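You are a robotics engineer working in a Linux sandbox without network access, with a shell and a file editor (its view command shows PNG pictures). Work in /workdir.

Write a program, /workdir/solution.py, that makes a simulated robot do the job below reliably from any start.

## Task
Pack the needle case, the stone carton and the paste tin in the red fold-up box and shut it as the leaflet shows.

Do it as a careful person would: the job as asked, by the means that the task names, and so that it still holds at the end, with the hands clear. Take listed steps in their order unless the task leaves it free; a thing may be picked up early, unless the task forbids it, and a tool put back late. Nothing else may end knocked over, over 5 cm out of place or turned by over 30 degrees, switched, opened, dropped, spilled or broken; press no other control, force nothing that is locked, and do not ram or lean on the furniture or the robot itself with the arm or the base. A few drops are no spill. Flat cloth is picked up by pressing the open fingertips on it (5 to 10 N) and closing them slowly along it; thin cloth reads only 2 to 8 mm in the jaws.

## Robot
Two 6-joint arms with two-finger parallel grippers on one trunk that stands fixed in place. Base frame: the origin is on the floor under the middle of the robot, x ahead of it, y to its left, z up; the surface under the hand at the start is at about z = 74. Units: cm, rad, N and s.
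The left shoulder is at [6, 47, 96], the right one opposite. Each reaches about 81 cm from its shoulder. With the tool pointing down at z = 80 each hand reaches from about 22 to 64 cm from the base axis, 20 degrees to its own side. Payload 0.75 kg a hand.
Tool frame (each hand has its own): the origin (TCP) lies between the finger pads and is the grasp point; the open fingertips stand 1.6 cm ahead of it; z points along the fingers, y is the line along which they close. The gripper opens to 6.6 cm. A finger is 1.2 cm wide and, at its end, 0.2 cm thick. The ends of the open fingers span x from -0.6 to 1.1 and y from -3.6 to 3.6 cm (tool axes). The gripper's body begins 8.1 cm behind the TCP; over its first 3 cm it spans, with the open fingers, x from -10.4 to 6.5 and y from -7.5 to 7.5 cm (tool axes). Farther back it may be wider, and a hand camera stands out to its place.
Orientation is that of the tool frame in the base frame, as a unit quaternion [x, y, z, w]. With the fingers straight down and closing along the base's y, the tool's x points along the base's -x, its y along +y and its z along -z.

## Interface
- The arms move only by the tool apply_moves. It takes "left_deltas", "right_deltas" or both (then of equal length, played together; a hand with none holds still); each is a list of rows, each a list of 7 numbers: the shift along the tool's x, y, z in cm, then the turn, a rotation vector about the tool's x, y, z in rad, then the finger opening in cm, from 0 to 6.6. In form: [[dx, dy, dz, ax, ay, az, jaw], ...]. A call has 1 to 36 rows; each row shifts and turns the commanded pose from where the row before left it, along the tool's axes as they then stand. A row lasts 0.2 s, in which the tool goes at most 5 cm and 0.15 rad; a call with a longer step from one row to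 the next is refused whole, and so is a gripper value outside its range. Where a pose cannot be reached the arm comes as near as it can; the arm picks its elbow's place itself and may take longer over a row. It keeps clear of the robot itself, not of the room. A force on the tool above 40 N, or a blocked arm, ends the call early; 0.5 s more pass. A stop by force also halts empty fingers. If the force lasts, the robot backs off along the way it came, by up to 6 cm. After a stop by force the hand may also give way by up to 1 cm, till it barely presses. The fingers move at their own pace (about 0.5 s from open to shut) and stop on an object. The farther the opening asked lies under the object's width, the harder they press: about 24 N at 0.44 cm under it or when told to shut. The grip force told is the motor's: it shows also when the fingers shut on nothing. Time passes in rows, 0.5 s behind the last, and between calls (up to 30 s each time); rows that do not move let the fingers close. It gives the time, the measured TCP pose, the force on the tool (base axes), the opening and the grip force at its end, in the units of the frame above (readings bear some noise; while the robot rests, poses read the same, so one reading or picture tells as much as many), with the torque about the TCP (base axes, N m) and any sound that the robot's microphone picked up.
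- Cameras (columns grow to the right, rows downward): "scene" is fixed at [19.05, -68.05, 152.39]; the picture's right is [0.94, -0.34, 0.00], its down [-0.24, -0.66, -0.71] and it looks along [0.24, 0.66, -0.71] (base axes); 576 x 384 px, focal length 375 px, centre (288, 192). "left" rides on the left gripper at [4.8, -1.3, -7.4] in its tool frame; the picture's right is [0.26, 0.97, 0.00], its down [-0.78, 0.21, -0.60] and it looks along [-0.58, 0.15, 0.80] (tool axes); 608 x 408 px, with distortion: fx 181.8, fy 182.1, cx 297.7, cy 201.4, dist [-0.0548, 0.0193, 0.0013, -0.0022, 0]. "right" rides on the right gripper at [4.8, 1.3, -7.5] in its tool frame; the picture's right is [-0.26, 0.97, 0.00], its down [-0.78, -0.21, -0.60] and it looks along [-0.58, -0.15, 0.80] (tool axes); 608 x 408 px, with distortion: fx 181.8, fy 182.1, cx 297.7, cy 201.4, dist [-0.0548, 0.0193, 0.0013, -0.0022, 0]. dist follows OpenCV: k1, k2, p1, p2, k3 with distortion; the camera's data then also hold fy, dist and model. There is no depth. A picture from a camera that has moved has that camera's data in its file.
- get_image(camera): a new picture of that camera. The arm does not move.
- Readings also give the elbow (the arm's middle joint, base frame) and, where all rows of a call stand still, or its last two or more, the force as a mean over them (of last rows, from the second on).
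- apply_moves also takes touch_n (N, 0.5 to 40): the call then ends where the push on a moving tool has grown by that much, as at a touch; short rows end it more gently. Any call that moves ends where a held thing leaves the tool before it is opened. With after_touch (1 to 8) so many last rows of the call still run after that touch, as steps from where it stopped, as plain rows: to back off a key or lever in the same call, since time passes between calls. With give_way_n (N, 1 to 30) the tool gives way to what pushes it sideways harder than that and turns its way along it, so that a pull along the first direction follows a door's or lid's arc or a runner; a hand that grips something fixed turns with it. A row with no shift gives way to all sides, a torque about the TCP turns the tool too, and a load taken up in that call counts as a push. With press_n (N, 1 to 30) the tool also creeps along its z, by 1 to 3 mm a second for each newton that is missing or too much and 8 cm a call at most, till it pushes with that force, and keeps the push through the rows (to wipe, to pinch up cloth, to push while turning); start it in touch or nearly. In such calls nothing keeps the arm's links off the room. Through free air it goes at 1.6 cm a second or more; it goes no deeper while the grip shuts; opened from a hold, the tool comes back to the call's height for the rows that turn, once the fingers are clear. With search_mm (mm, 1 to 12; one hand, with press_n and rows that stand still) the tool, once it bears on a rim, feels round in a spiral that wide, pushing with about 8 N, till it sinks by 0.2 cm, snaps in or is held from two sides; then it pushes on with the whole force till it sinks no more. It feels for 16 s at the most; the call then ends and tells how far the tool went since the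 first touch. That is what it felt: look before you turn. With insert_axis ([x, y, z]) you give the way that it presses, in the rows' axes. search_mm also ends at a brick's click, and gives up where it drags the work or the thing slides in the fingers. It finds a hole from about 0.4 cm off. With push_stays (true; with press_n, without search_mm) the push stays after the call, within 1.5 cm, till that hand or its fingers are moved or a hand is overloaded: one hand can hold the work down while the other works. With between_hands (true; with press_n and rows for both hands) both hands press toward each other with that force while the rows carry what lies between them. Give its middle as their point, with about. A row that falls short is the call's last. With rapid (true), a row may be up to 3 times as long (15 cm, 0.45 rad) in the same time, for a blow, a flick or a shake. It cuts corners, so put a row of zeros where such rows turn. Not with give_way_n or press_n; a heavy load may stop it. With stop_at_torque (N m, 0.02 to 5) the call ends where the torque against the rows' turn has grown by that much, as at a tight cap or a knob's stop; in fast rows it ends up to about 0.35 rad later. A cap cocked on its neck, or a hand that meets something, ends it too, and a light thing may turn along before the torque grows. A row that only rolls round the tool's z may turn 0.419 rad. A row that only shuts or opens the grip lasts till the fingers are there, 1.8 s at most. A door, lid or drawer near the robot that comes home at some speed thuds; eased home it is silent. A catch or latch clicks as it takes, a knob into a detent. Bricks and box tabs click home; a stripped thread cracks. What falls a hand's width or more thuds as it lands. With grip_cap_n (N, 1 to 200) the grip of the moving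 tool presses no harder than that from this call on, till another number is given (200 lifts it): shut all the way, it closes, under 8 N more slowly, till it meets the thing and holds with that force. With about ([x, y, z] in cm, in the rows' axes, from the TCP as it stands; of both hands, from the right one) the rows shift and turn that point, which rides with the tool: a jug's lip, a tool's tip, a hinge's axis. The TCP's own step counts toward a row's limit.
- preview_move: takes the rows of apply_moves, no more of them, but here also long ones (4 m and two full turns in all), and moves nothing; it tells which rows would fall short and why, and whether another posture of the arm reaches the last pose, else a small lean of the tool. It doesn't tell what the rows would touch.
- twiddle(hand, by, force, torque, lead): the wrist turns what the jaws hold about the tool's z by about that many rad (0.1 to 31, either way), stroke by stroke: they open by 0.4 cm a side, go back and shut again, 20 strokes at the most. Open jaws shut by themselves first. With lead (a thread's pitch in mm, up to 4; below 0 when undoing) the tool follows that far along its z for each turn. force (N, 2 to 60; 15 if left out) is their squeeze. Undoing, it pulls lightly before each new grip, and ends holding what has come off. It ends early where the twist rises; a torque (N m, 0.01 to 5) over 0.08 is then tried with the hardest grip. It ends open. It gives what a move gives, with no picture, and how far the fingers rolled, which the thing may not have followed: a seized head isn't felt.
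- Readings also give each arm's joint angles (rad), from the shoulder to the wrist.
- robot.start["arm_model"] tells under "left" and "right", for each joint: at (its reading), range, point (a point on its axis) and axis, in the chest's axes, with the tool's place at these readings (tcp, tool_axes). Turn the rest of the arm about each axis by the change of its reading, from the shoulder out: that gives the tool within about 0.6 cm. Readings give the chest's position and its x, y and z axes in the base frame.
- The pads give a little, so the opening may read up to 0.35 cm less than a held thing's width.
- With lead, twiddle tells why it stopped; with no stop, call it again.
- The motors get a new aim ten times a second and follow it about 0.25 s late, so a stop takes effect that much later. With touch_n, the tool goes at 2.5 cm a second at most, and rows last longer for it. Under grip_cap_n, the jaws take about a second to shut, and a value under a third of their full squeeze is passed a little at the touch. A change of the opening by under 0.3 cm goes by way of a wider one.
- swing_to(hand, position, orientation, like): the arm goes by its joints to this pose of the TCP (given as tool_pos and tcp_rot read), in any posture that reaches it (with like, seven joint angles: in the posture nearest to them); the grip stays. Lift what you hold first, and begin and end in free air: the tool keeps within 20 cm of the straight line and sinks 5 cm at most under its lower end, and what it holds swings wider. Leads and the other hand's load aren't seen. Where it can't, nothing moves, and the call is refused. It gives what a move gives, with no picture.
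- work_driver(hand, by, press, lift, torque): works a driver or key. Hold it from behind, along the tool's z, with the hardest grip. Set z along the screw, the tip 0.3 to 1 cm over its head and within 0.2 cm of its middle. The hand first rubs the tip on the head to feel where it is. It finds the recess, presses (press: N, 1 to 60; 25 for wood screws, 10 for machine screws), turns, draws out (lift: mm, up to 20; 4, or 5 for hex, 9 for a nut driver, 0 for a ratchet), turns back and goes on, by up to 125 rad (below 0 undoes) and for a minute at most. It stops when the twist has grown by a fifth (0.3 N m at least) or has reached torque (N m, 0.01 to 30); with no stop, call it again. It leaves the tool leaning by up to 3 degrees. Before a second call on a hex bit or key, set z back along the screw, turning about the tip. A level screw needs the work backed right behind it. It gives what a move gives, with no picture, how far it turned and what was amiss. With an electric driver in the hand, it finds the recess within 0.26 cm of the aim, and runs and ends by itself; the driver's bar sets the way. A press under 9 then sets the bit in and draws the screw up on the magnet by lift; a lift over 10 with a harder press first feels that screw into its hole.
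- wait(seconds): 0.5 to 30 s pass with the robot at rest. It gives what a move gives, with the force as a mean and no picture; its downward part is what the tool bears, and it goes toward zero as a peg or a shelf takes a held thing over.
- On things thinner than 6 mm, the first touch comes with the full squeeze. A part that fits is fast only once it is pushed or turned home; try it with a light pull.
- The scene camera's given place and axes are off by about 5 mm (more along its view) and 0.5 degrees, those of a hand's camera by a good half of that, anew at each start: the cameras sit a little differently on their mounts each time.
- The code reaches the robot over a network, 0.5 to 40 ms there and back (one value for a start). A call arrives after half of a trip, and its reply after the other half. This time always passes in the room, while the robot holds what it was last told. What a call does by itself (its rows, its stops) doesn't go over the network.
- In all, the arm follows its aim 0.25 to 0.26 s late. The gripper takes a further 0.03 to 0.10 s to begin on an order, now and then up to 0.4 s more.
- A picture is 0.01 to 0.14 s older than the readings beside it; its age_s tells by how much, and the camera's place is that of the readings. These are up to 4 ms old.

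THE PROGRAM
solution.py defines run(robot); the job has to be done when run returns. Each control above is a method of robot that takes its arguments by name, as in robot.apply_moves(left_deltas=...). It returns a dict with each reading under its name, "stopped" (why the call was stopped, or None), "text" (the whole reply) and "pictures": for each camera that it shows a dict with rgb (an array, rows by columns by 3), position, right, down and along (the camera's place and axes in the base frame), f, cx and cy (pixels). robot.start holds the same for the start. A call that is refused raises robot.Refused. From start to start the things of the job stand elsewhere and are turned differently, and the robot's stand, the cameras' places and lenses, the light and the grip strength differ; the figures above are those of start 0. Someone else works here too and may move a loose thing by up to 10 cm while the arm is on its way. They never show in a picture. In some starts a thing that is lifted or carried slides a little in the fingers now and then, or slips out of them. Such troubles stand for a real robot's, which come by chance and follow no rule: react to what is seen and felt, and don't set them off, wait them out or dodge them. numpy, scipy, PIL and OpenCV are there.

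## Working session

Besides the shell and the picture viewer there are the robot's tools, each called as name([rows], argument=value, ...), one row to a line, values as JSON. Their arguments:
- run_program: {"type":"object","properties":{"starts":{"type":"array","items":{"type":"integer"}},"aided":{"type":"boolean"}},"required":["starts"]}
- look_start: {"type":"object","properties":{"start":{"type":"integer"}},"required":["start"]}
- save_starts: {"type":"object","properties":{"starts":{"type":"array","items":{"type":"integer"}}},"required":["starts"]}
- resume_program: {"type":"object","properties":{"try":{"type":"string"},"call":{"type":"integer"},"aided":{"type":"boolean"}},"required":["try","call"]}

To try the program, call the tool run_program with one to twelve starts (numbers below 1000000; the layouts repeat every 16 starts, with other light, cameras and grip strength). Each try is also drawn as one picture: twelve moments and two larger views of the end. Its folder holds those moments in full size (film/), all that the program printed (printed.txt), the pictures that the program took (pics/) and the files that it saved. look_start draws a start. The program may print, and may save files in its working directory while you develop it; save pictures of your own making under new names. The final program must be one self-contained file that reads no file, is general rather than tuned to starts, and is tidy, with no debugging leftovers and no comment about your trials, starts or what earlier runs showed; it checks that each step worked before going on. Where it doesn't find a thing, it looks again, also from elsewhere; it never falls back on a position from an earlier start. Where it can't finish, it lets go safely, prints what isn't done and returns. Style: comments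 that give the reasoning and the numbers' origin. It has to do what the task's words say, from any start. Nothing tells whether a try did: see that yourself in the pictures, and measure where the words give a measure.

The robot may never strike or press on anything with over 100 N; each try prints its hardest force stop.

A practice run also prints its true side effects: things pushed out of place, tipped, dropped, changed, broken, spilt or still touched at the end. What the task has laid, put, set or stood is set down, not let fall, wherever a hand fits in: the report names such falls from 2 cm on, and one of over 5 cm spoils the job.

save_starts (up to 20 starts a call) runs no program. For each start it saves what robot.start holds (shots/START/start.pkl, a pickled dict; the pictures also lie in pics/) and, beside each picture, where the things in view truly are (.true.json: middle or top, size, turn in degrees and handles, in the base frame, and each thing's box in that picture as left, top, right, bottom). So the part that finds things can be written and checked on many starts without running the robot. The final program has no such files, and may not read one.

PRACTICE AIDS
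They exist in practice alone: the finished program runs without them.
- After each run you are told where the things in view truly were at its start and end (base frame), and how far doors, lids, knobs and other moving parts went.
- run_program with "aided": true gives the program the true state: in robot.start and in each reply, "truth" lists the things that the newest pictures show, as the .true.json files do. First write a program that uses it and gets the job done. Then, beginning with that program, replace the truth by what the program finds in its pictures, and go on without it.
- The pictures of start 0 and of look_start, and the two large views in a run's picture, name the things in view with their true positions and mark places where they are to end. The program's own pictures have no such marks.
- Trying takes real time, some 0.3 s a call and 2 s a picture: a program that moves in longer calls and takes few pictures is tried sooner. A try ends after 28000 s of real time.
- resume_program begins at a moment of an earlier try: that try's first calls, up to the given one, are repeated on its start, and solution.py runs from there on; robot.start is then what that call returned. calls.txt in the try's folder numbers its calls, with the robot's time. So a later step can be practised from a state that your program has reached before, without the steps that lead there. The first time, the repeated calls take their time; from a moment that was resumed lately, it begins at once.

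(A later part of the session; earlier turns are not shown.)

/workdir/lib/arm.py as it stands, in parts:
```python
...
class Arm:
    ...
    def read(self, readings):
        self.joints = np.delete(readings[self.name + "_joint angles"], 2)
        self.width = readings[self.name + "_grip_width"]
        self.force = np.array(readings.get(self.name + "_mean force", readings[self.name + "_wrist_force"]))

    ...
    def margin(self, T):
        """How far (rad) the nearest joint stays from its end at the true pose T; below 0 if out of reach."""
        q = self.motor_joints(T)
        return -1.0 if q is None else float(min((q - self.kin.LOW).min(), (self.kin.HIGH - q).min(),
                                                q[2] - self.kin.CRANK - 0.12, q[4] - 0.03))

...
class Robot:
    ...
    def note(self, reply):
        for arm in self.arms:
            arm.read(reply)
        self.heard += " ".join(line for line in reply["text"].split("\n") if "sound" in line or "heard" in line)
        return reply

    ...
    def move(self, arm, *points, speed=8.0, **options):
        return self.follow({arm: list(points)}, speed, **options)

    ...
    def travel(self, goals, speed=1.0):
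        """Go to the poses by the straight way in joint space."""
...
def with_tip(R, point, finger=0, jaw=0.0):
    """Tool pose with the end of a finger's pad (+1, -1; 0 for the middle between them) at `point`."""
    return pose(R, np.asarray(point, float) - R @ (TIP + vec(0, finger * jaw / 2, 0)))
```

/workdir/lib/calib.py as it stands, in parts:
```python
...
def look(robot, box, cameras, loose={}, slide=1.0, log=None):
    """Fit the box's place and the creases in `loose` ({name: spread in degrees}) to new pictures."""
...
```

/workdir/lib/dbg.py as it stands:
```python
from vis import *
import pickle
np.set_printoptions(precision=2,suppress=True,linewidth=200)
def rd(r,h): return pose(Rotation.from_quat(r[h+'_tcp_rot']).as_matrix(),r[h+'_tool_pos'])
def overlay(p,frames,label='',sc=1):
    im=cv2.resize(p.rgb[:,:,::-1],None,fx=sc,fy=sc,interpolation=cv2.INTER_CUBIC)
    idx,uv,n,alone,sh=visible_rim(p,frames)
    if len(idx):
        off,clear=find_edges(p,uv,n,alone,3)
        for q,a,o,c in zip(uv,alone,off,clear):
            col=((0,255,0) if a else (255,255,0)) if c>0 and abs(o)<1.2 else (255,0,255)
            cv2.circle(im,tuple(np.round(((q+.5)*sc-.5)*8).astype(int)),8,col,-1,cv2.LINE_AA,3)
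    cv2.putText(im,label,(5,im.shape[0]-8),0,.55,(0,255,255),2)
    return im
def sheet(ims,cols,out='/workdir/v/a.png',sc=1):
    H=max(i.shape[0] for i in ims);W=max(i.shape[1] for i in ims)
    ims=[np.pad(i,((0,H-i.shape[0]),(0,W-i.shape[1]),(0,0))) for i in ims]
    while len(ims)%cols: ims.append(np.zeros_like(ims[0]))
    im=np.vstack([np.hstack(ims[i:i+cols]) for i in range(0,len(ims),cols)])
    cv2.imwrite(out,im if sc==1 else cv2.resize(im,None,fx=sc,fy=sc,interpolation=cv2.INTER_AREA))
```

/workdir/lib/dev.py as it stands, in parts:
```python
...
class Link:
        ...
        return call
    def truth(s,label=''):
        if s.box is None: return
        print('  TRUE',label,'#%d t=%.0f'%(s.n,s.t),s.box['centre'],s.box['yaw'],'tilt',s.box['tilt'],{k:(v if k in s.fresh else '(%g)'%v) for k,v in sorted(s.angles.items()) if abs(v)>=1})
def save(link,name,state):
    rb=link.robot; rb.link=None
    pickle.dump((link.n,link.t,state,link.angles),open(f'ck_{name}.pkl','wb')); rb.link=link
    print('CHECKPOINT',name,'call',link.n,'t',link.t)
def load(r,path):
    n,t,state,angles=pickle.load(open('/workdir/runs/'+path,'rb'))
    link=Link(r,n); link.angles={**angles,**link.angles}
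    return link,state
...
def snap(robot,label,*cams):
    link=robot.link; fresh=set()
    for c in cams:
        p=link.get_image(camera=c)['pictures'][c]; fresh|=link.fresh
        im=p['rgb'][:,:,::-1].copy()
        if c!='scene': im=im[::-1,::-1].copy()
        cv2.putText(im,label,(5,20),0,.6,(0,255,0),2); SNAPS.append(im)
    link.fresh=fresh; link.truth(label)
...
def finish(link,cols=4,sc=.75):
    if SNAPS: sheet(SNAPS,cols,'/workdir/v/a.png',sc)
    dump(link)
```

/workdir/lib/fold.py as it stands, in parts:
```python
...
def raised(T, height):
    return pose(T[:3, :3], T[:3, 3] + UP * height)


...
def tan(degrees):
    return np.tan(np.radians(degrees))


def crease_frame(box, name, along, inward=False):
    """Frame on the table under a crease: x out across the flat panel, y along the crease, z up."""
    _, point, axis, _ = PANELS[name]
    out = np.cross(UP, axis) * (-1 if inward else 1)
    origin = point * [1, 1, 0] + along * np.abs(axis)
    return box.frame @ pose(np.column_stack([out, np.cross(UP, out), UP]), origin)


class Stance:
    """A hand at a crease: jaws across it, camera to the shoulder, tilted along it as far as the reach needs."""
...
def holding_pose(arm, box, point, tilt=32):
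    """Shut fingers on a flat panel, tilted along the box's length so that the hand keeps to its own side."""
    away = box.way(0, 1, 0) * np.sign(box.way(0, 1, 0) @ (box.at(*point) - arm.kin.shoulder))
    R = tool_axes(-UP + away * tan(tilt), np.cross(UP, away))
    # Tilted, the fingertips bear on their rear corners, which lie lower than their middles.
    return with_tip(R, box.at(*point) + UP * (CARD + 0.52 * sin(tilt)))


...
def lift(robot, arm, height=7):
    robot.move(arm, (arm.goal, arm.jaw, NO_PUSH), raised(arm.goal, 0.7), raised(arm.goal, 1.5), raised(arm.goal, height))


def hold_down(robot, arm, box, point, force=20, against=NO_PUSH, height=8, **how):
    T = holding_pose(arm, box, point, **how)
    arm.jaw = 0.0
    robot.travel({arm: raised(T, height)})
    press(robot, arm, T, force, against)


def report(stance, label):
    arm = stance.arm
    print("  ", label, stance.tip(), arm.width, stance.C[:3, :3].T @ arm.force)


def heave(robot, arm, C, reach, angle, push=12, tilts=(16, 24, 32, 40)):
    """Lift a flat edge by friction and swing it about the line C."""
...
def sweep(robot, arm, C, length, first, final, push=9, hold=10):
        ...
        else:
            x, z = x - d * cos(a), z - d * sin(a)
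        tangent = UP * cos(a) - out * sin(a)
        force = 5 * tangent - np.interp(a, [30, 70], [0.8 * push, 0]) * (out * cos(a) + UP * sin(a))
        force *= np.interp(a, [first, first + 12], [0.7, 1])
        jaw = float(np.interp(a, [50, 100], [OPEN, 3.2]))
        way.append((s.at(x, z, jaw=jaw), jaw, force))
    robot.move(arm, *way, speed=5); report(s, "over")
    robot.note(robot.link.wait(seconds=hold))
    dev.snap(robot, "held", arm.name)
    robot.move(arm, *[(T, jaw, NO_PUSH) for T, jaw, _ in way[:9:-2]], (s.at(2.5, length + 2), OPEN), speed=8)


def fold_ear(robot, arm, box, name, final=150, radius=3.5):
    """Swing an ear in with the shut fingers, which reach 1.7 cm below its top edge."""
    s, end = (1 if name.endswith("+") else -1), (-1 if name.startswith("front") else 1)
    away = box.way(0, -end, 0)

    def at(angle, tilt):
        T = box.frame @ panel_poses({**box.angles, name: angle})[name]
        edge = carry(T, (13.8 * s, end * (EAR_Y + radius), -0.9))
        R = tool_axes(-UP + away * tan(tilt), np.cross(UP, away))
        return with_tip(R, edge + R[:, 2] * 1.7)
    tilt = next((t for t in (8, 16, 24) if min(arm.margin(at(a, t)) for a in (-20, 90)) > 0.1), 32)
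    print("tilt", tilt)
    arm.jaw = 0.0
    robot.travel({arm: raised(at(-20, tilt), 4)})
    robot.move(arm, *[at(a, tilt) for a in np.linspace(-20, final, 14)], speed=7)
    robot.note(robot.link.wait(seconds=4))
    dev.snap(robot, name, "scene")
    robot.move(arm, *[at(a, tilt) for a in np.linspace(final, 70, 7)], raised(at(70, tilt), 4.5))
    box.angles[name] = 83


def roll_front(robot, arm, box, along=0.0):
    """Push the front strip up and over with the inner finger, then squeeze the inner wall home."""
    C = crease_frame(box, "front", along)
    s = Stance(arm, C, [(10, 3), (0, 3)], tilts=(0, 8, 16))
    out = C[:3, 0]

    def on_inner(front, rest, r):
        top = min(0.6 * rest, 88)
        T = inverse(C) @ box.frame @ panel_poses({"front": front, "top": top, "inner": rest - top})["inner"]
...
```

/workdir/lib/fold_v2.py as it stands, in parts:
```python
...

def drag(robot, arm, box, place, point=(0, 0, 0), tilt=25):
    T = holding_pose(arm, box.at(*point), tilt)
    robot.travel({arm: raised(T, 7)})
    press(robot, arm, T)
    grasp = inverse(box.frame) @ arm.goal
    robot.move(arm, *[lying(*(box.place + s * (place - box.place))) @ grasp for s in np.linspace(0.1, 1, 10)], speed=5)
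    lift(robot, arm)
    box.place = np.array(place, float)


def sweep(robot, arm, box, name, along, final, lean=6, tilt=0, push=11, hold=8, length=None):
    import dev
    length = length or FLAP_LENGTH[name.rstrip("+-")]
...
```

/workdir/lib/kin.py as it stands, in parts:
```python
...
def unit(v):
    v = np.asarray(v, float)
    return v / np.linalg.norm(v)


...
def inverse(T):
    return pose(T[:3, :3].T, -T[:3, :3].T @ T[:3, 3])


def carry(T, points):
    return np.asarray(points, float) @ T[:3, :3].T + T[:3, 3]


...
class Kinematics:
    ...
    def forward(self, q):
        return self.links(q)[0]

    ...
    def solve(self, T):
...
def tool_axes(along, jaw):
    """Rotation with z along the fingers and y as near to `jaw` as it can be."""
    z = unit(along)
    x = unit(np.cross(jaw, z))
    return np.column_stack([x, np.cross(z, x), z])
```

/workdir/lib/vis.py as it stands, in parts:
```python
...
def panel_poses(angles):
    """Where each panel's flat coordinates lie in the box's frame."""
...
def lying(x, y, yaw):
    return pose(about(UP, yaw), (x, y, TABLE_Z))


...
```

View /workdir/v/a.png

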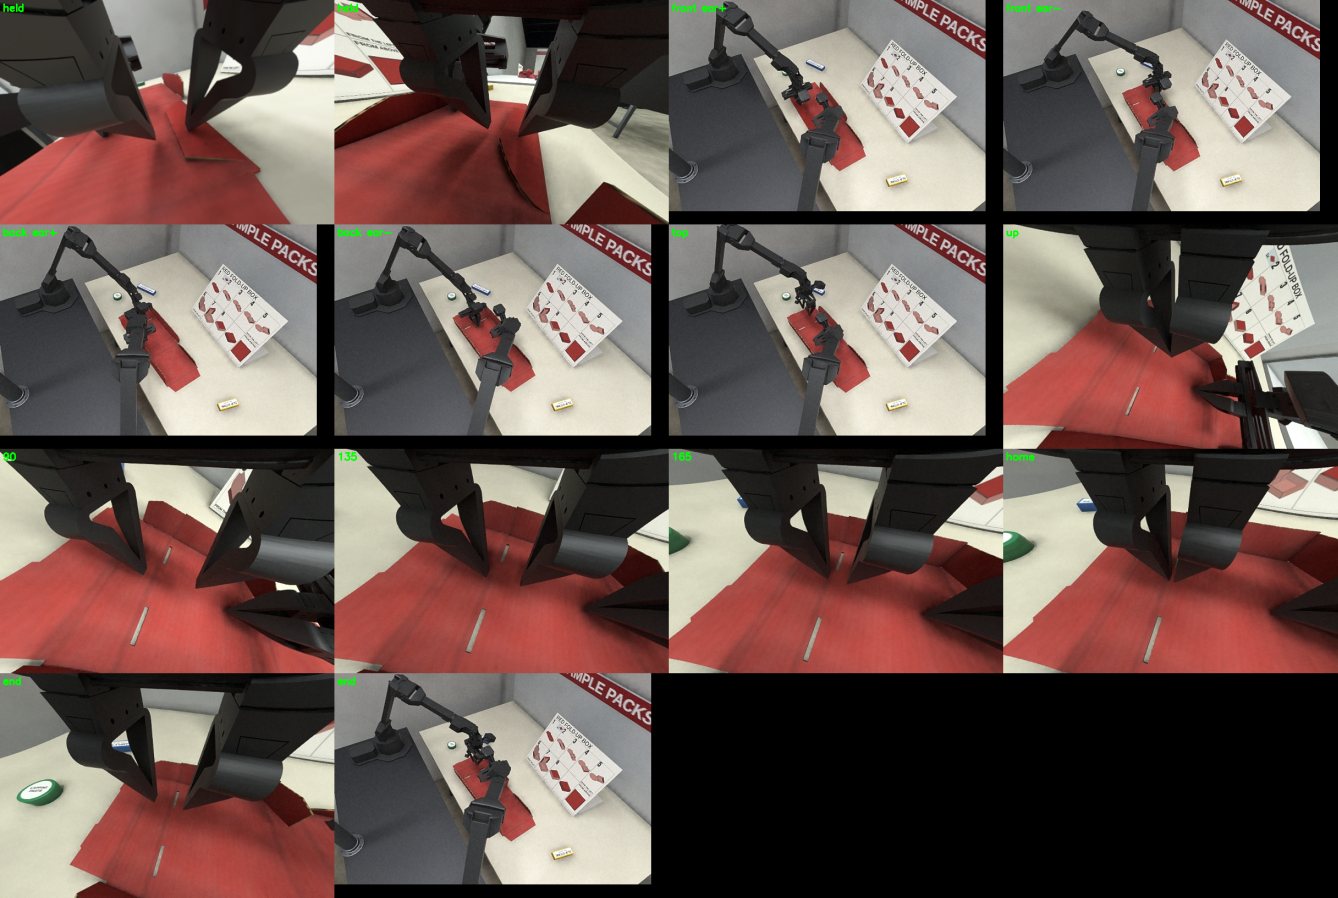

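```bash
cd /workdir; head -22 runs/029_start9/printed.txt | cut -c1-260; python3 - <<'EOF'
import sys; sys.path.insert(0,'lib')
from fold import *
import pickle
n,t,(robot,box),ang=pickle.load(open('runs/029_start9/ck_wings.pkl','rb'))
print(box.place,box.angles)
for e in pickle.load(open('runs/029_start9/log.pkl','rb')):
    if 155<e['n']<182:
        print(e['n'],e['name'],[carry(inverse(box.frame)@a.kin.forward(e['arms'][a.name]['q']+a.offsets),TIP) for a in robot.arms])
EOF
```

```text
[-4.5 -1.6 15.3]
tilt 30
   edge [ 4.28 -0.34  0.39] 6.6 [11.51  0.09  8.3 ]
   over [-2.68 -0.16  1.29] 3.27 [5.16 1.62 5.9 ]
  TRUE held #136 t=282 [40.3, 8.2, 74.2] -179.0 tilt 0 {'back ear+': -2.7, 'front ear+': '(-3.6)', 'front ear-': '(-1)', 'side+': 83.6, 'side-': 82.7, 'wing+': 15.3, 'wing-': 171.2}
[ 40.49   8.44 181.21] 102.66296953543402
  TRUE  #139 t=288 [40.3, 8.1, 74.2] -179.0 tilt 0 {'back ear+': -2.7, 'front ear+': '(-3.6)', 'front ear-': '(-1)', 'side+': 83.6, 'side-': 82.7, 'wing+': 15.3, 'wing-': 101.9}
[15.5  7.  23.3]
tilt 30
   edge [ 3.74 -0.07  0.24] 6.6 [ 7.48 -5.96  0.4 ]
   over [-2.06  0.06  1.29] 3.2 [ 5.1  -4.71  7.7 ]
  TRUE held #149 t=314 [40.1, 8.1, 74.2] -179.0 tilt 0 {'back ear+': -2.7, 'front ear+': '(-3.6)', 'front ear-': '(-1)', 'side+': 83.6, 'side-': 82.6, 'wing+': 164.1, 'wing-': 101.9}
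[ 40.17   8.1  181.01] 87.50457288516121
  TRUE  #152 t=319 [40.1, 8.0, 74.2] -179.0 tilt 0 {'back ear+': -2.7, 'front ear+': '(-3.6)', 'front ear-': '(-1)', 'side+': 83.6, 'side-': 82.6, 'wing+': 97.7, 'wing-': 101.9}
CHECKPOINT wings call 152 t 319.2
tilt 8
  TRUE front ear+ #160 t=337 [40.1, 7.8, 74.1] -180.0 tilt 0 {'back ear+': -5.3, 'front ear+': -1.2, 'front ear-': '(-1)', 'inner': 1.1, 'side+': 130.2, 'side-': 82.6, 'wing+': 97.7, 'wing-': '(101.9)'}
tilt 8
  TRUE front ear- #165 t=350 [40.1, 7.8, 74.1] -180.0 tilt 0 {'back ear+': -5.3, 'front ear+': '(1.5)', 'inner': 1.1, 'side+': 84.3, 'side-': 121.7, 'wing+': 97.7, 'wing-': 101.9}
tilt 8
  TRUE back ear+ #175 t=371 [40.8, 8.4, 74.1] -176.0 tilt 0 {'front ear-': 1.3, 'side+': 114.3, 'side-': 83.3, 'wing+': 97.6, 'wing-': 101.9}
tilt 32
[ 40.17   8.1  181.01] {'front': 0.0, 'top': 0.0, 'inner': 0.0, 'back': 0.0, 'lid': 0.0, 'flap': 0.0, 'side+': np.float64(86.04472804287659), 'front ear+': 0.0, 'back ear+': 0.0, 'wing+': np.float64(87.50457288516121), 'side-': np.float64(81.13827990405578), 'front ear-': 0.0, 'back ear-': 0.0, 'wing-': np.float64(102.66296953543402)}
156 apply_moves [array([  9.3 , -12.2 ,   9.27]), array([0.09, 6.85, 0.65])]
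157 apply_moves [array([ 11.61, -10.91,   7.05]), array([0.13, 6.86, 0.64])]
158 apply_moves [array([ 6.9 , -5.66,  3.1 ]), array([0.11, 7.03, 0.59])]
159 wait [array([ 6.86, -5.55,  3.13]), array([0.16, 7.04, 0.59])]
161 apply_moves [array([  6.42, -10.39,   8.06]), array([0.18, 7.06, 0.64])]
162 apply_moves [array([-11.95, -11.09,   6.69]), array([0.17, 7.09, 0.63])]
163 apply_moves [array([-7.49, -5.84,  3.59]), array([0.21, 7.1 , 0.62])]
164 wait [array([-7.5 , -5.7 ,  3.54]), array([0.21, 7.1 , 0.62])]
166 apply_moves [array([ -7.08, -10.42,   7.89]), array([0.21, 7.1 , 0.62])]
167 apply_moves [array([ -7.15, -10.42,   8.04]), array([0.09, 6.84, 9.86])]
168 apply_moves [array([ -7.2 , -10.38,   8.09]), array([ 9.04, 13.06,  9.17])]
169 apply_moves [array([ 0.07, -4.93,  9.47]), array([ 9.15, 13.14,  9.21])]
170 apply_moves [array([ 0.23, -5.04,  1.21]), array([ 9.18, 13.18,  9.25])]
171 apply_moves [array([ 0.01, -4.97,  0.55]), array([ 9.18, 13.18,  9.25])]
172 apply_moves [array([ 0.08, -4.92,  0.54]), array([11.65, 11.21,  6.81])]
173 apply_moves [array([-0.41, -5.46,  0.58]), array([7.  , 5.61, 2.96])]
174 wait [array([-0.45, -5.47,  0.57]), array([6.99, 5.48, 3.02])]
176 apply_moves [array([-0.46, -5.44,  0.59]), array([ 6.34, 10.36,  7.95])]
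177 apply_moves [array([-0.39, -5.5 ,  0.53]), array([-12.01,  10.7 ,   6.49])]
178 apply_moves [array([-0.39, -5.5 ,  0.53]), array([-7.07,  5.12,  3.13])]
179 wait [array([-0.32, -5.43,  0.53]), array([-7.11,  5.06,  3.14])]
181 apply_moves [array([-0.32, -5.43,  0.53]), array([-7.13,  9.61,  8.35])]
```

```bash
cd /workdir; python3 - <<'EOF'
s=open('lib/fold.py').read()
a=s.index('def fold_ear'); b=s.index('def roll_front')
s=s[:a]+'''def fold_ear(robot, arm, box, name, final=142, radius=3.2, depth=1.7):
    """Straddle an ear from above and twist it in."""
    s, end = (1 if name.endswith("+") else -1), (-1 if name.startswith("front") else 1)
    side = "side" + name[-1]

    def at(angle, tilt, sense, lean_side=None):
        T = box.frame @ panel_poses({side: min(box.angles[side], 84), name: angle})[name]
        edge, inward = carry(T, (13.8 * s, end * (EAR_Y + radius), CARD / 2)), T[:3, 2]
        home = unit((arm.kin.shoulder - edge) * [1, 1, 0])
        home -= inward * max(home @ inward, -np.interp(angle, [40, 80], [0, 0.7]))
        R = tool_axes(-s * T[:3, 0] - home * tan(tilt), sense * inward)
        return with_tip(R, edge + R[:, 2] * depth)

    def room(tilt, sense):
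        poses = [at(a, tilt, sense) for a in np.linspace(0, final, 8)]
        rolls = [arm.kin.solve(T) for T in poses]
        if any(q is None for q in rolls) or np.abs(np.diff(rolls, axis=0)).max() > 1.5:
            return -1
        return min(arm.margin(T) for T in poses + [raised(poses[0], 4)])
    for tilt in (0, 8, 14, 20, 26):
        sense = max((1, -1), key=lambda sense: (min(room(tilt, sense), 0.12), at(70, tilt, sense)[:3, 0] @ box.way(0, end, 0) * -1))
        if room(tilt, sense) > 0.07:
            break
    print("tilt", tilt, sense, room(tilt, sense))
    arm.jaw = 3.0
    first = box.angles[name]
    robot.travel({arm: raised(at(first, tilt, sense), 4)})
    T = at(first, tilt, sense)
    way = [(at(a, tilt, sense), 0.45 if a < 45 else 0.85) for a in np.linspace(first, final, 15)]
    robot.move(arm, T, (T, 0.45), T, *way, speed=7)
    robot.note(robot.link.wait(seconds=6))
    dev.snap(robot, name, arm.name)
    T = at(80, tilt, sense)
    robot.move(arm, *[at(a, tilt, sense) for a in np.linspace(final, 80, 6)], (T, 2.5), raised(T, 4))
    box.angles[name] = 78


'''+s[b:]
open('lib/fold.py','w').write(s)
EOF
cat > solution.py <<'EOF'
import sys; sys.path.insert(0,'/workdir/lib')
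from fold import *
def run(r):
    link,(robot,box)=dev.load(r,'029_start9/ck_wings.pkl'); robot.link=link; link.robot=robot
    L,R=robot.arms
    box.angles.update({'side+':83,'side-':83,'wing+':98})
    robot.travel({L:raised(holding_pose(L,box,(9,-12,0),15),9)})
    hold_down(robot,R,box,(0,12,0),force=15,height=9)
    for name in ('front ear+','front ear-'): fold_ear(robot,L,box,name)
    lift(robot,R,9)
    robot.travel({R:raised(holding_pose(R,box,(9,13,0),15),9)})
    hold_down(robot,L,box,(0,-6,0),force=15,height=9)
    for name in ('back ear+','back ear-'): fold_ear(robot,R,box,name)
    lift(robot,L,9)
    look(robot,box,[L]); print(box.place); link.truth()
    dev.save(link,'ears',(robot,box))
    robot.travel({L:raised(holding_pose(L,box,(0,-18,0),15),9)})
    C=crease_frame(box,'top',0)
    hold_down(robot,R,box,(0,3,0),against=5*C[:3,0],height=9,tilt=36)
    heave(robot,L,C,5.35,40,tilts=(0,8,16))
    box.angles['top']=18
    look(robot,box,[L],{'top':10}); print(box.place,box.angles['top']); link.truth()
    dev.save(link,'strip',(robot,box))
    dev.finish(link,3,.6)
EOF
```

```text
(no output)
```

resume_program(try="029_start9", call=152, aided=true)

```text
start 9: the program crashed; ended at 415 s after 25 calls; force stops 0; side effects: sampler is still touched; picture: runs/030_start9/film.png
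truly, at the start (base frame, cm): needle case middle [55.4, 38.8, 74.9], turned 116.0 degrees; red fold-up box inside top [44.0, 9.5, 74.3], turned -180.0 degrees; stone carton middle [51.8, -41.3, 75.0], turned 166.0 degrees; paste tin middle [37.2, 41.7, 75.0], turned -68.0 degrees; red fold-up box middle [44.0, 9.6, 74.1], turned -180.0 degrees; red fold-up box inner wall middle [44.0, 26.1, 74.1], turned to 0.0 degrees (shut 90.0, open 0.0); red fold-up box wall top middle [44.0, 23.5, 74.1], turned to -0.0 degrees (shut 90.0, open 0.0); red fold-up box right back ear middle [32.5, -1.4, 74.1], turned to 0.0 degrees (shut 90.0, open 0.0); red fold-up box right lid wing middle [33.5, -12.3, 74.1], turned to 0.0 degrees (shut 90.0, open 0.0); red fold-up box front wall middle [44.0, 20.7, 74.1], turned to -0.0 degrees (shut 90.0, open 0.0); red fold-up box right front ear middle [32.4, 20.9, 74.1], turned to -0.0 degrees (shut 90.0, open 0.0); red fold-up box left front ear middle [55.5, 20.9, 74.1], turned to -0.0 degrees (shut 90.0, open 0.0); red fold-up box right side middle [32.4, 9.6, 74.1], turned to 0.0 degrees (shut 90.0, open 0.0); red fold-up box lid middle [44.0, -12.0, 74.1], turned to 0.0 degrees (shut 90.0, open 0.0); red fold-up box back wall middle [44.0, -1.4, 74.1], turned to -0.0 degrees (shut 90.0, open 0.0); red fold-up box lid flap middle [44.1, -22.1, 74.1], turned to 0.0 degrees (shut 90.0, open 0.0)
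truly, at the end (base frame, cm): needle case middle [55.4, 38.8, 74.9], turned 116.0 degrees; red fold-up box inside top [40.1, 8.3, 74.3], turned -178.0 degrees; stone carton middle [51.8, -41.3, 75.0], turned 166.0 degrees; paste tin middle [37.2, 41.7, 75.0], turned -68.0 degrees; red fold-up box middle [40.1, 8.4, 74.1], turned -178.0 degrees; red fold-up box front wall middle [39.7, 19.5, 74.2], turned to 0.1 degrees (shut 90.0, open 0.0); red fold-up box left back ear middle [50.2, -2.3, 76.5], turned to -0.8 degrees (shut 90.0, open 0.0); red fold-up box left front ear middle [46.7, 17.4, 77.2], turned to 81.5 degrees (shut 90.0, open 0.0); red fold-up box right front ear middle [32.9, 17.0, 77.2], turned to 81.8 degrees (shut 90.0, open 0.0); red fold-up box wall top middle [39.6, 22.2, 74.2], turned to -0.1 degrees (shut 90.0, open 0.0); red fold-up box inner wall middle [39.6, 24.9, 74.2], turned to -0.0 degrees (shut 90.0, open 0.0); red fold-up box left lid wing middle [49.0, -13.2, 76.0], turned to 101.8 degrees (shut 90.0, open 0.0); red fold-up box left side middle [49.8, 8.7, 76.5], turned to 75.5 degrees (shut 90.0, open 0.0); red fold-up box right side middle [30.3, 8.1, 76.5], turned to 76.1 degrees (shut 90.0, open 0.0); red fold-up box back wall middle [40.4, -2.6, 74.1], turned to 0.0 degrees (shut 90.0, open 0.0); red fold-up box lid middle [40.7, -13.2, 74.1], turned to -0.0 degrees (shut 90.0, open 0.0)
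truly, parts that move: red fold-up box inner wall turns from 90 (shut) to 0 (open) degrees: 0 at the start, 0 to 0 on the way, -0 at the end; red fold-up box wall top turns from 90 (shut) to 0 (open) degrees: -0 at the start, -0.1 to -0 on the way, -0.1 at the end; red fold-up box right back ear turns from 90 (shut) to 0 (open) degrees: 0 at the start, -2.8 to 114.2 on the way, 63.7 at the end; red fold-up box right lid wing turns from 90 (shut) to 0 (open) degrees: 0 at the start, 0 to 164.1 on the way, 97.6 at the end; red fold-up box front wall turns from 90 (shut) to 0 (open) degrees: -0 at the start, -0 to 0.1 on the way, 0.1 at the end; red fold-up box right front ear turns from 90 (shut) to 0 (open) degrees: -0 at the start, -3.6 to 139.8 on the way, 81.8 at the end; red fold-up box left front ear turns from 90 (shut) to 0 (open) degrees: -0 at the start, -0.9 to 139.4 on the way, 81.5 at the end; red fold-up box right side turns from 90 (shut) to 0 (open) degrees: 0 at the start, 0 to 83.6 on the way, 76.1 at the end
tilt 0 -1 0.4706298831800173
  TRUE front ear+ #160 t=348 [40.0, 8.0, 74.1] -179.0 tilt 0 {'back ear+': -2.8, 'front ear+': 139.8, 'front ear-': '(-1)', 'side+': 81.3, 'side-': '(82.6)', 'wing+': 97.7, 'wing-': 101.9}
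tilt 0 -1 0.3153449562377496
  TRUE front ear- #165 t=371 [40.0, 8.0, 74.2] -179.0 tilt 0 {'back ear+': -2.8, 'front ear+': '(81.9)', 'front ear-': 139.4, 'side+': '(79.7)', 'side-': 78.6, 'wing+': 97.7, 'wing-': 101.9}
tilt 0 1 0.3177238476380313
  TRUE back ear+ #175 t=408 [40.0, 8.4, 74.1] -178.0 tilt 0 {'back ear+': 114.2, 'front ear+': 81.8, 'front ear-': 81.5, 'side+': 79.9, 'side-': 75.5, 'wing+': 97.6, 'wing-': '(101.9)'}
tilt 26 -1 -1
Traceback (most recent call last):
  File "solution.py", line 13, in run
    for name in ('back ear+','back ear-'): fold_ear(robot,R,box,name)
                                           ~~~~~~~~^^^^^^^^^^^^^^^^^^
  File "/workdir/lib/fold.py", line 169, in fold_ear
    robot.move(arm, T, (T, 0.45), T, *way, speed=7)
    ~~~~~~~~~~^^^^^^^^^^^^^^^^^^^^^^^^^^^^^^^^^^^^^
  File "/workdir/lib/arm.py", line 137, in move
    return self.follow({arm: list(points)}, speed, **options)
           ~~~~~~~~~~~^^^^^^^^^^^^^^^^^^^^^^^^^^^^^^^^^^^^^^^
  File "/workdir/lib/arm.py", line 127, in follow
    rows = {arm.name + "_deltas": arm.rows(fine[arm][i:i + 36]) for arm in paths}
                                  ~~~~~~~~^^^^^^^^^^^^^^^^^^^^^
  File "/workdir/lib/arm.py", line 70, in rows
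    raise Stuck(f"the {self.name} hand cannot reach {np.round(T[:3, 3], 1)}")
arm.Stuck: the right hand cannot reach [46.6  0.9 79. ]
```

View /workdir/v/a.png

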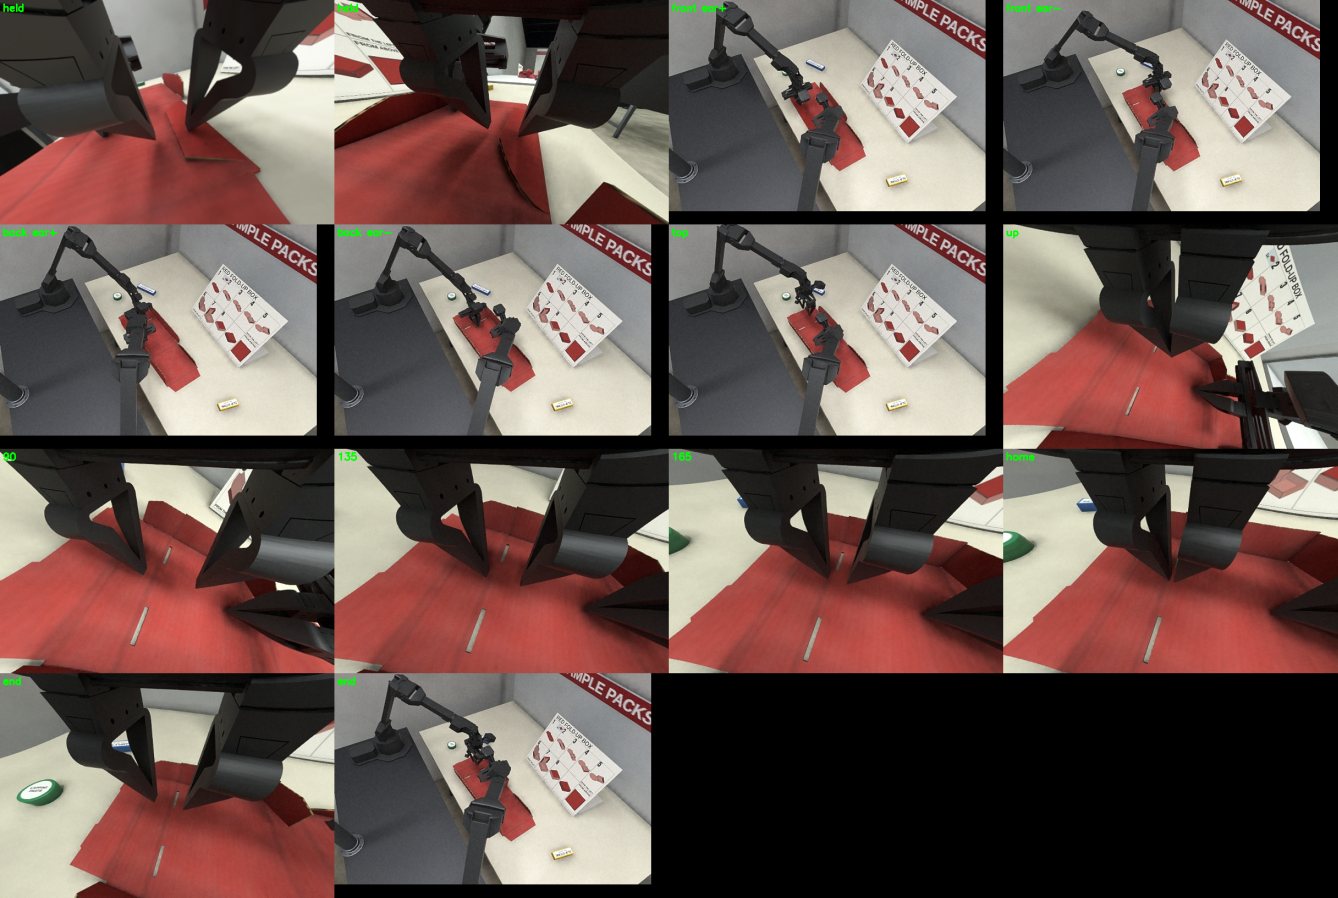

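```bash
cd /workdir; ls runs/030_start9/pics/*.png | tail -3; python3 - <<'EOF'
import cv2,glob,numpy as np
fs=sorted(glob.glob('runs/030_start9/pics/*.png'),key=lambda f:int(f.split('/')[-1].split('_')[0]))[-3:]
cv2.imwrite('v/b.png',np.hstack([np.clip((cv2.imread(f)[::-1,::-1][20:340,100:500]/255.)**.6*255,0,255).astype(np.uint8) for f in fs]))
EOF
```

```text
runs/030_start9/pics/200_left.png
runs/030_start9/pics/207_left.png
runs/030_start9/pics/218_right.png
```

View /workdir/v/b.png

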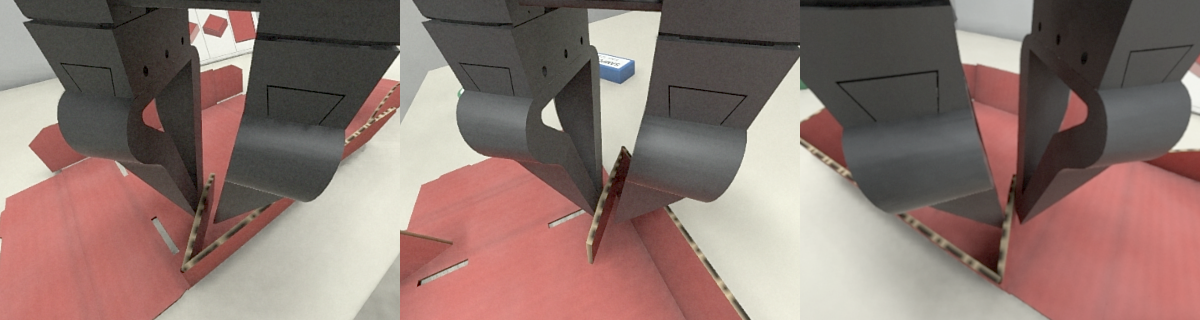

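```bash
cd /workdir; python3 - <<'EOF'
s=open('lib/fold.py').read()
s=s.replace('''    robot.travel({arm: raised(at(first, tilt, sense), 4)})
    T = at(first''','''    robot.travel({arm: raised(at(first, tilt, sense), 4)})
    look(robot, box, [arm], {side: 5}); print(box.place, box.angles[side])
    T = at(first''').replace("final=142, radius=3.2, depth=1.7","final=142, radius=3.3, depth=1.5")
s+='''

def drag(robot, arm, box, place, point=(0, 0, 0), tilt=25):
    hold_down(robot, arm, box, point, 14, height=9, tilt=tilt)
    grasp = inverse(box.frame) @ arm.goal
    way = [lying(*(box.place + s * (place - box.place))) @ grasp for s in np.linspace(0.1, 1, 10)]
    pull = 5 * unit(way[-1][:3, 3] - arm.goal[:3, 3])
    robot.move(arm, *[(T, 0.0, pull - 14 * UP) for T in way], speed=5)
    lift(robot, arm, 9)
    box.place = np.array(place, float)
    look(robot, box, [arm])
'''
open('lib/fold.py','w').write(s)
EOF
cat > solution.py <<'EOF'
import sys; sys.path.insert(0,'/workdir/lib')
from fold import *
def run(r):
    link,(robot,box)=dev.load(r,'029_start9/ck_wings.pkl'); robot.link=link; link.robot=robot
    L,R=robot.arms
    box.angles.update({'side+':83,'side-':83,'wing+':98})
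    robot.travel({L:raised(holding_pose(L,box,(9,-12,0),15),9)})
    drag(robot,R,box,vec(39,1,180),(0,6,0)); print(box.place); link.truth()
    hold_down(robot,R,box,(0,12,0),force=15,height=9)
    for name in ('front ear+','front ear-'): fold_ear(robot,L,box,name)
    lift(robot,R,9)
    robot.travel({R:raised(holding_pose(R,box,(9,13,0),15),9)})
    hold_down(robot,L,box,(0,-6,0),force=15,height=9)
    for name in ('back ear+','back ear-'): fold_ear(robot,R,box,name)
    lift(robot,L,9)
    look(robot,box,[L]); print(box.place); link.truth()
    dev.save(link,'ears',(robot,box))
    robot.travel({L:raised(holding_pose(L,box,(0,-18,0),15),9)})
    C=crease_frame(box,'top',0)
    hold_down(robot,R,box,(0,3,0),against=5*C[:3,0],height=9,tilt=36)
    heave(robot,L,C,5.35,40,tilts=(0,8,16))
    box.angles['top']=18
    look(robot,box,[L],{'top':10}); print(box.place,box.angles['top']); link.truth()
    dev.save(link,'strip',(robot,box))
    # push the strip's edge along the front wall's arc and see how the creases share the bend
    C=crease_frame(box,'front',0); s=Stance(L,C,[(10,0)],lean=30,tilts=(0,))
    robot.move(L,s.at(11,4),s.at(10.6,.35),speed=5)
    for x,z in ((9.5,.6),(8.8,2),(8,3.5),(6.8,5),(5,6.8),(3,7.8),(1,8.2),(-1,8.2)):
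        robot.move(L,s.at(x,z),speed=5); report(s,(x,z)); dev.snap(robot,'%g'%x,'left')
    dev.finish(link,5,.45)
EOF
```

```text
(no output)
```

resume_program(try="029_start9", call=152, aided=true)

```text
start 9: the program crashed; ended at 426 s after 35 calls; force stops 0; side effects: sampler is still touched; picture: runs/031_start9/film.png
truly, at the start (base frame, cm): needle case middle [55.4, 38.8, 74.9], turned 116.0 degrees; red fold-up box inside top [44.0, 9.5, 74.3], turned -180.0 degrees; stone carton middle [51.8, -41.3, 75.0], turned 166.0 degrees; paste tin middle [37.2, 41.7, 75.0], turned -68.0 degrees; red fold-up box middle [44.0, 9.6, 74.1], turned -180.0 degrees; red fold-up box inner wall middle [44.0, 26.1, 74.1], turned to 0.0 degrees (shut 90.0, open 0.0); red fold-up box wall top middle [44.0, 23.5, 74.1], turned to -0.0 degrees (shut 90.0, open 0.0); red fold-up box right back ear middle [32.5, -1.4, 74.1], turned to 0.0 degrees (shut 90.0, open 0.0); red fold-up box right lid wing middle [33.5, -12.3, 74.1], turned to 0.0 degrees (shut 90.0, open 0.0); red fold-up box front wall middle [44.0, 20.7, 74.1], turned to -0.0 degrees (shut 90.0, open 0.0); red fold-up box right front ear middle [32.4, 20.9, 74.1], turned to -0.0 degrees (shut 90.0, open 0.0); red fold-up box left front ear middle [55.5, 20.9, 74.1], turned to -0.0 degrees (shut 90.0, open 0.0); red fold-up box right side middle [32.4, 9.6, 74.1], turned to 0.0 degrees (shut 90.0, open 0.0); red fold-up box lid middle [44.0, -12.0, 74.1], turned to 0.0 degrees (shut 90.0, open 0.0); red fold-up box back wall middle [44.0, -1.4, 74.1], turned to -0.0 degrees (shut 90.0, open 0.0); red fold-up box lid flap middle [44.1, -22.1, 74.1], turned to 0.0 degrees (shut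 90.0, open 0.0)
truly, at the end (base frame, cm): needle case middle [55.4, 38.8, 74.9], turned 116.0 degrees; red fold-up box inside top [39.0, 1.4, 74.3], turned 180.0 degrees; stone carton middle [51.8, -41.3, 75.0], turned 166.0 degrees; paste tin middle [37.2, 41.7, 75.0], turned -68.0 degrees; red fold-up box middle [39.0, 1.6, 74.1], turned 180.0 degrees; red fold-up box front wall middle [39.0, 12.7, 74.2], turned to 0.1 degrees (shut 90.0, open 0.0); red fold-up box left back ear middle [48.7, -9.4, 76.5], turned to -0.8 degrees (shut 90.0, open 0.0); red fold-up box left front ear middle [45.9, 10.4, 77.2], turned to 79.9 degrees (shut 90.0, open 0.0); red fold-up box wall top middle [39.0, 15.4, 74.2], turned to -0.1 degrees (shut 90.0, open 0.0); red fold-up box right front ear middle [32.2, 10.5, 77.0], turned to 78.4 degrees (shut 90.0, open 0.0); red fold-up box inner wall middle [39.0, 18.1, 74.2], turned to -0.0 degrees (shut 90.0, open 0.0); red fold-up box left side middle [48.7, 1.6, 76.5], turned to 75.8 degrees (shut 90.0, open 0.0); red fold-up box right side middle [29.4, 1.6, 76.5], turned to 79.5 degrees (shut 90.0, open 0.0); red fold-up box left lid wing middle [47.3, -20.3, 76.0], turned to 101.8 degrees (shut 90.0, open 0.0); red fold-up box back wall middle [39.0, -9.5, 74.1], turned to 0.0 degrees (shut 90.0, open 0.0); red fold-up box lid middle [38.9, -20.0, 74.1], turned to -0.0 degrees (shut 90.0, open 0.0)
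truly, parts that move: red fold-up box inner wall turns from 90 (shut) to 0 (open) degrees: 0 at the start, 0 to 0 on the way, -0 at the end; red fold-up box wall top turns from 90 (shut) to 0 (open) degrees: -0 at the start, -0.1 to -0 on the way, -0.1 at the end; red fold-up box right back ear turns from 90 (shut) to 0 (open) degrees: 0 at the start, -2.8 to 117.6 on the way, 65.8 at the end; red fold-up box right lid wing turns from 90 (shut) to 0 (open) degrees: 0 at the start, 0 to 97.7 on the way, 97.6 at the end; red fold-up box front wall turns from 90 (shut) to 0 (open) degrees: -0 at the start, -0 to 0.1 on the way, 0.1 at the end; red fold-up box right front ear turns from 90 (shut) to 0 (open) degrees: -0 at the start, -3.6 to 134.3 on the way, 78.4 at the end; red fold-up box left front ear turns from 90 (shut) to 0 (open) degrees: -0 at the start, -1 to 136.8 on the way, 79.9 at the end; red fold-up box right side turns from 90 (shut) to 0 (open) degrees: 0 at the start, 0 to 83.6 on the way, 79.5 at the end
[ 39.2    1.7  180.08]
  TRUE  #159 t=333 [38.9, 1.3, 74.1] -180.0 tilt 0 {'back ear+': -2.7, 'front ear+': -3.6, 'front ear-': '(-1)', 'side+': 83.5, 'side-': 82.6, 'wing+': 97.6, 'wing-': '(101.9)'}
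tilt 0 -1 0.3927145750628367
[ 39.26   1.86 180.73] 86.92494136158535
  TRUE front ear+ #167 t=359 [39.0, 1.4, 74.1] -180.0 tilt 0 {'back ear+': -2.8, 'front ear+': 134.3, 'front ear-': '(-1)', 'side+': 80.4, 'side-': '(82.6)', 'wing+': 97.6, 'wing-': 101.8}
tilt 0 -1 0.15523499028544396
[ 39.28   1.7  180.37] 84.17682333649955
  TRUE front ear- #173 t=382 [39.0, 1.4, 74.2] -180.0 tilt 0 {'back ear+': -2.8, 'front ear+': '(78.5)', 'front ear-': 136.8, 'side+': '(79.7)', 'side-': 78.7, 'wing+': 97.6, 'wing-': 101.8}
tilt 0 1 0.36343813489357624
[ 39.15   1.7  180.65] 83.47499520553542
  TRUE back ear+ #184 t=418 [39.0, 1.6, 74.1] 180.0 tilt 0 {'back ear+': 116.8, 'front ear+': 78.4, 'front ear-': 79.9, 'side+': 81.5, 'side-': 75.8, 'wing+': 97.6, 'wing-': '(101.8)'}
tilt 14 1 0.0975018499242859
[ 39.38   2.02 179.86] 77.6228297065362
Traceback (most recent call last):
  File "solution.py", line 14, in run
    for name in ('back ear+','back ear-'): fold_ear(robot,R,box,name)
                                           ~~~~~~~~^^^^^^^^^^^^^^^^^^
  File "/workdir/lib/fold.py", line 170, in fold_ear
    robot.move(arm, T, (T, 0.45), T, *way, speed=7)
    ~~~~~~~~~~^^^^^^^^^^^^^^^^^^^^^^^^^^^^^^^^^^^^^
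  File "/workdir/lib/arm.py", line 137, in move
    return self.follow({arm: list(points)}, speed, **options)
           ~~~~~~~~~~~^^^^^^^^^^^^^^^^^^^^^^^^^^^^^^^^^^^^^^^
  File "/workdir/lib/arm.py", line 127, in follow
    rows = {arm.name + "_deltas": arm.rows(fine[arm][i:i + 36]) for arm in paths}
                                  ~~~~~~~~^^^^^^^^^^^^^^^^^^^^^
  File "/workdir/lib/arm.py", line 70, in rows
    raise Stuck(f"the {self.name} hand cannot reach {np.round(T[:3, 3], 1)}")
arm.Stuck: the right hand cannot reach [47.2 -4.6 79.3]
```

```bash
cd /workdir; head -19 runs/031_start9/printed.txt | cut -c1-260
```

```text
[ 39.2    1.7  180.08]
  TRUE  #159 t=333 [38.9, 1.3, 74.1] -180.0 tilt 0 {'back ear+': -2.7, 'front ear+': -3.6, 'front ear-': '(-1)', 'side+': 83.5, 'side-': 82.6, 'wing+': 97.6, 'wing-': '(101.9)'}
tilt 0 -1 0.3927145750628367
[ 39.26   1.86 180.73] 86.92494136158535
  TRUE front ear+ #167 t=359 [39.0, 1.4, 74.1] -180.0 tilt 0 {'back ear+': -2.8, 'front ear+': 134.3, 'front ear-': '(-1)', 'side+': 80.4, 'side-': '(82.6)', 'wing+': 97.6, 'wing-': 101.8}
tilt 0 -1 0.15523499028544396
[ 39.28   1.7  180.37] 84.17682333649955
  TRUE front ear- #173 t=382 [39.0, 1.4, 74.2] -180.0 tilt 0 {'back ear+': -2.8, 'front ear+': '(78.5)', 'front ear-': 136.8, 'side+': '(79.7)', 'side-': 78.7, 'wing+': 97.6, 'wing-': 101.8}
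tilt 0 1 0.36343813489357624
[ 39.15   1.7  180.65] 83.47499520553542
  TRUE back ear+ #184 t=418 [39.0, 1.6, 74.1] 180.0 tilt 0 {'back ear+': 116.8, 'front ear+': 78.4, 'front ear-': 79.9, 'side+': 81.5, 'side-': 75.8, 'wing+': 97.6, 'wing-': '(101.8)'}
tilt 14 1 0.0975018499242859
[ 39.38   2.02 179.86] 77.6228297065362
Traceback (most recent call last):
  File "solution.py", line 14, in run
```

```bash
cd /workdir; python3 - <<'EOF'
s=open('lib/fold.py').read()
s=s.replace("{side: min(box.angles[side], 84), name: angle}","{side: 85, name: angle}")
s=s.replace("for tilt in (0, 8, 14, 20, 26):","for tilt in (0, 8, 14, 20, 26):").replace("if room(tilt, sense) > 0.07:","if room(tilt, sense) > 0.11:")
s=s.replace('''    robot.note(robot.link.wait(seconds=6))
    dev.snap(robot, name, arm.name)
    T = at(80, tilt, sense)
    robot.move(arm, *[at(a, tilt, sense) for a in np.linspace(final, 80, 6)], (T, 2.5), raised(T, 4))
    box.angles[name] = 78
''','''    robot.note(robot.link.wait(seconds=hold))
    dev.snap(robot, name, arm.name)
    box.angles[name] = rest = 0.56 * final
    T = at(rest, tilt, sense)
    robot.move(arm, *[at(a, tilt, sense) for a in np.linspace(final, rest, 6)], (T, 2.5), raised(T, 4))


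def squeeze_ear(robot, arm, box, name, shut=2.0, hold=8):
    """With one finger outside the side wall, push the ear on with the other and press it to the wall."""
    s, end = (1 if name.endswith("+") else -1), (-1 if name.startswith("front") else 1)
    side = "side" + name[-1]

    def at(y, jaw, tilt=16):
        T = box.frame @ panel_poses({side: 85})[side]
        away = box.way(0, -end, 0)
        R = tool_axes(-s * T[:3, 0] + away * tan(tilt), np.cross(UP, away))
        return with_tip(R, carry(T, (11.5 * s, end * (EAR_Y + y), jaw / 2 - 0.15))), jaw
    arm.jaw = 4.2
    robot.travel({arm: raised(at(5, 4.2)[0], 4.5)})
    robot.move(arm, at(5, 4.2), at(-3, 4.2), *[at(-3, jaw) for jaw in np.linspace(3.7, shut, 4)], speed=7)
    robot.note(robot.link.wait(seconds=hold))
    dev.snap(robot, name, arm.name)
    robot.move(arm, at(-3, 4.2), at(0.5, 4.2), raised(at(0.5, 4.2)[0], 4.5))
    box.angles[name] = 92
''').replace("radius=3.3, depth=1.5)","radius=3.3, depth=1.5, hold=6)")
open('lib/fold.py','w').write(s)
s=open('lib/dev.py').read()
s+='''
def runner(path,cols=4,sc=.55):
    def deco(f):
        def run(r):
            link,(robot,box)=load(r,path); robot.link=link; link.robot=robot
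            try: f(link,robot,box,*robot.arms)
            finally: finish(link,cols,sc)
        return run
    return deco
'''
s=s.replace("def truth(s,label=''):\n        if s.box is None: return\n","def truth(s,label=''):\n        if s.box is None: return\n        old=getattr(s,'shown',{}) if 'shown' in s.__dict__ else {}; s.shown=dict(s.angles)\n").replace("if abs(v)>=1})","if abs(v-old.get(k,0))>=.8})")
open('lib/dev.py','w').write(s)
EOF
cat > solution.py <<'EOF'
import sys; sys.path.insert(0,'/workdir/lib')
from fold import *
@dev.runner('029_start9/ck_wings.pkl',5,.45)
def run(link,robot,box,L,R):
    box.angles.update({'side+':83,'side-':83,'wing+':98})
    robot.travel({L:raised(holding_pose(L,box,(9,-12,0),15),9)})
    drag(robot,R,box,vec(39,1,180),(0,6,0)); print(box.place); link.truth()
    dev.save(link,'drag',(robot,box))
    hold_down(robot,R,box,(0,12,0),force=15,height=9)
    for name in ('front ear+','front ear-'): fold_ear(robot,L,box,name)
    lift(robot,R,9)
    dev.save(link,'fears',(robot,box))
    robot.travel({R:raised(holding_pose(R,box,(9,13,0),15),9)})
    hold_down(robot,L,box,(0,-6,0),force=15,height=9)
    for name in ('back ear+','back ear-'): 
        fold_ear(robot,R,box,name,final=115,hold=1); squeeze_ear(robot,R,box,name)
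    lift(robot,L,9)
    look(robot,box,[L]); print(box.place); link.truth()
    dev.save(link,'ears',(robot,box))
    robot.travel({L:raised(holding_pose(L,box,(0,-18,0),15),9)})
    C=crease_frame(box,'top',0)
    hold_down(robot,R,box,(0,3,0),against=5*C[:3,0],height=9,tilt=36)
    heave(robot,L,C,5.35,40,tilts=(0,8,16))
    box.angles['top']=18
    look(robot,box,[L],{'top':10}); print(box.place,box.angles['top']); link.truth()
    dev.save(link,'strip',(robot,box))
    # push the strip's edge along the front wall's arc and see how the creases share the bend
    C=crease_frame(box,'front',0); s=Stance(L,C,[(10,0)],lean=30,tilts=(0,))
    robot.move(L,s.at(11,4),s.at(10.6,.35),speed=5)
    for x,z in ((9.5,.6),(8.8,2),(8,3.5),(6.8,5),(5,6.8),(3,7.8),(1,8.2),(-1,8.2)):
        robot.move(L,s.at(x,z),speed=5); report(s,(x,z)); dev.snap(robot,'%g'%x,'left')
EOF
```

```text
(no output)
```

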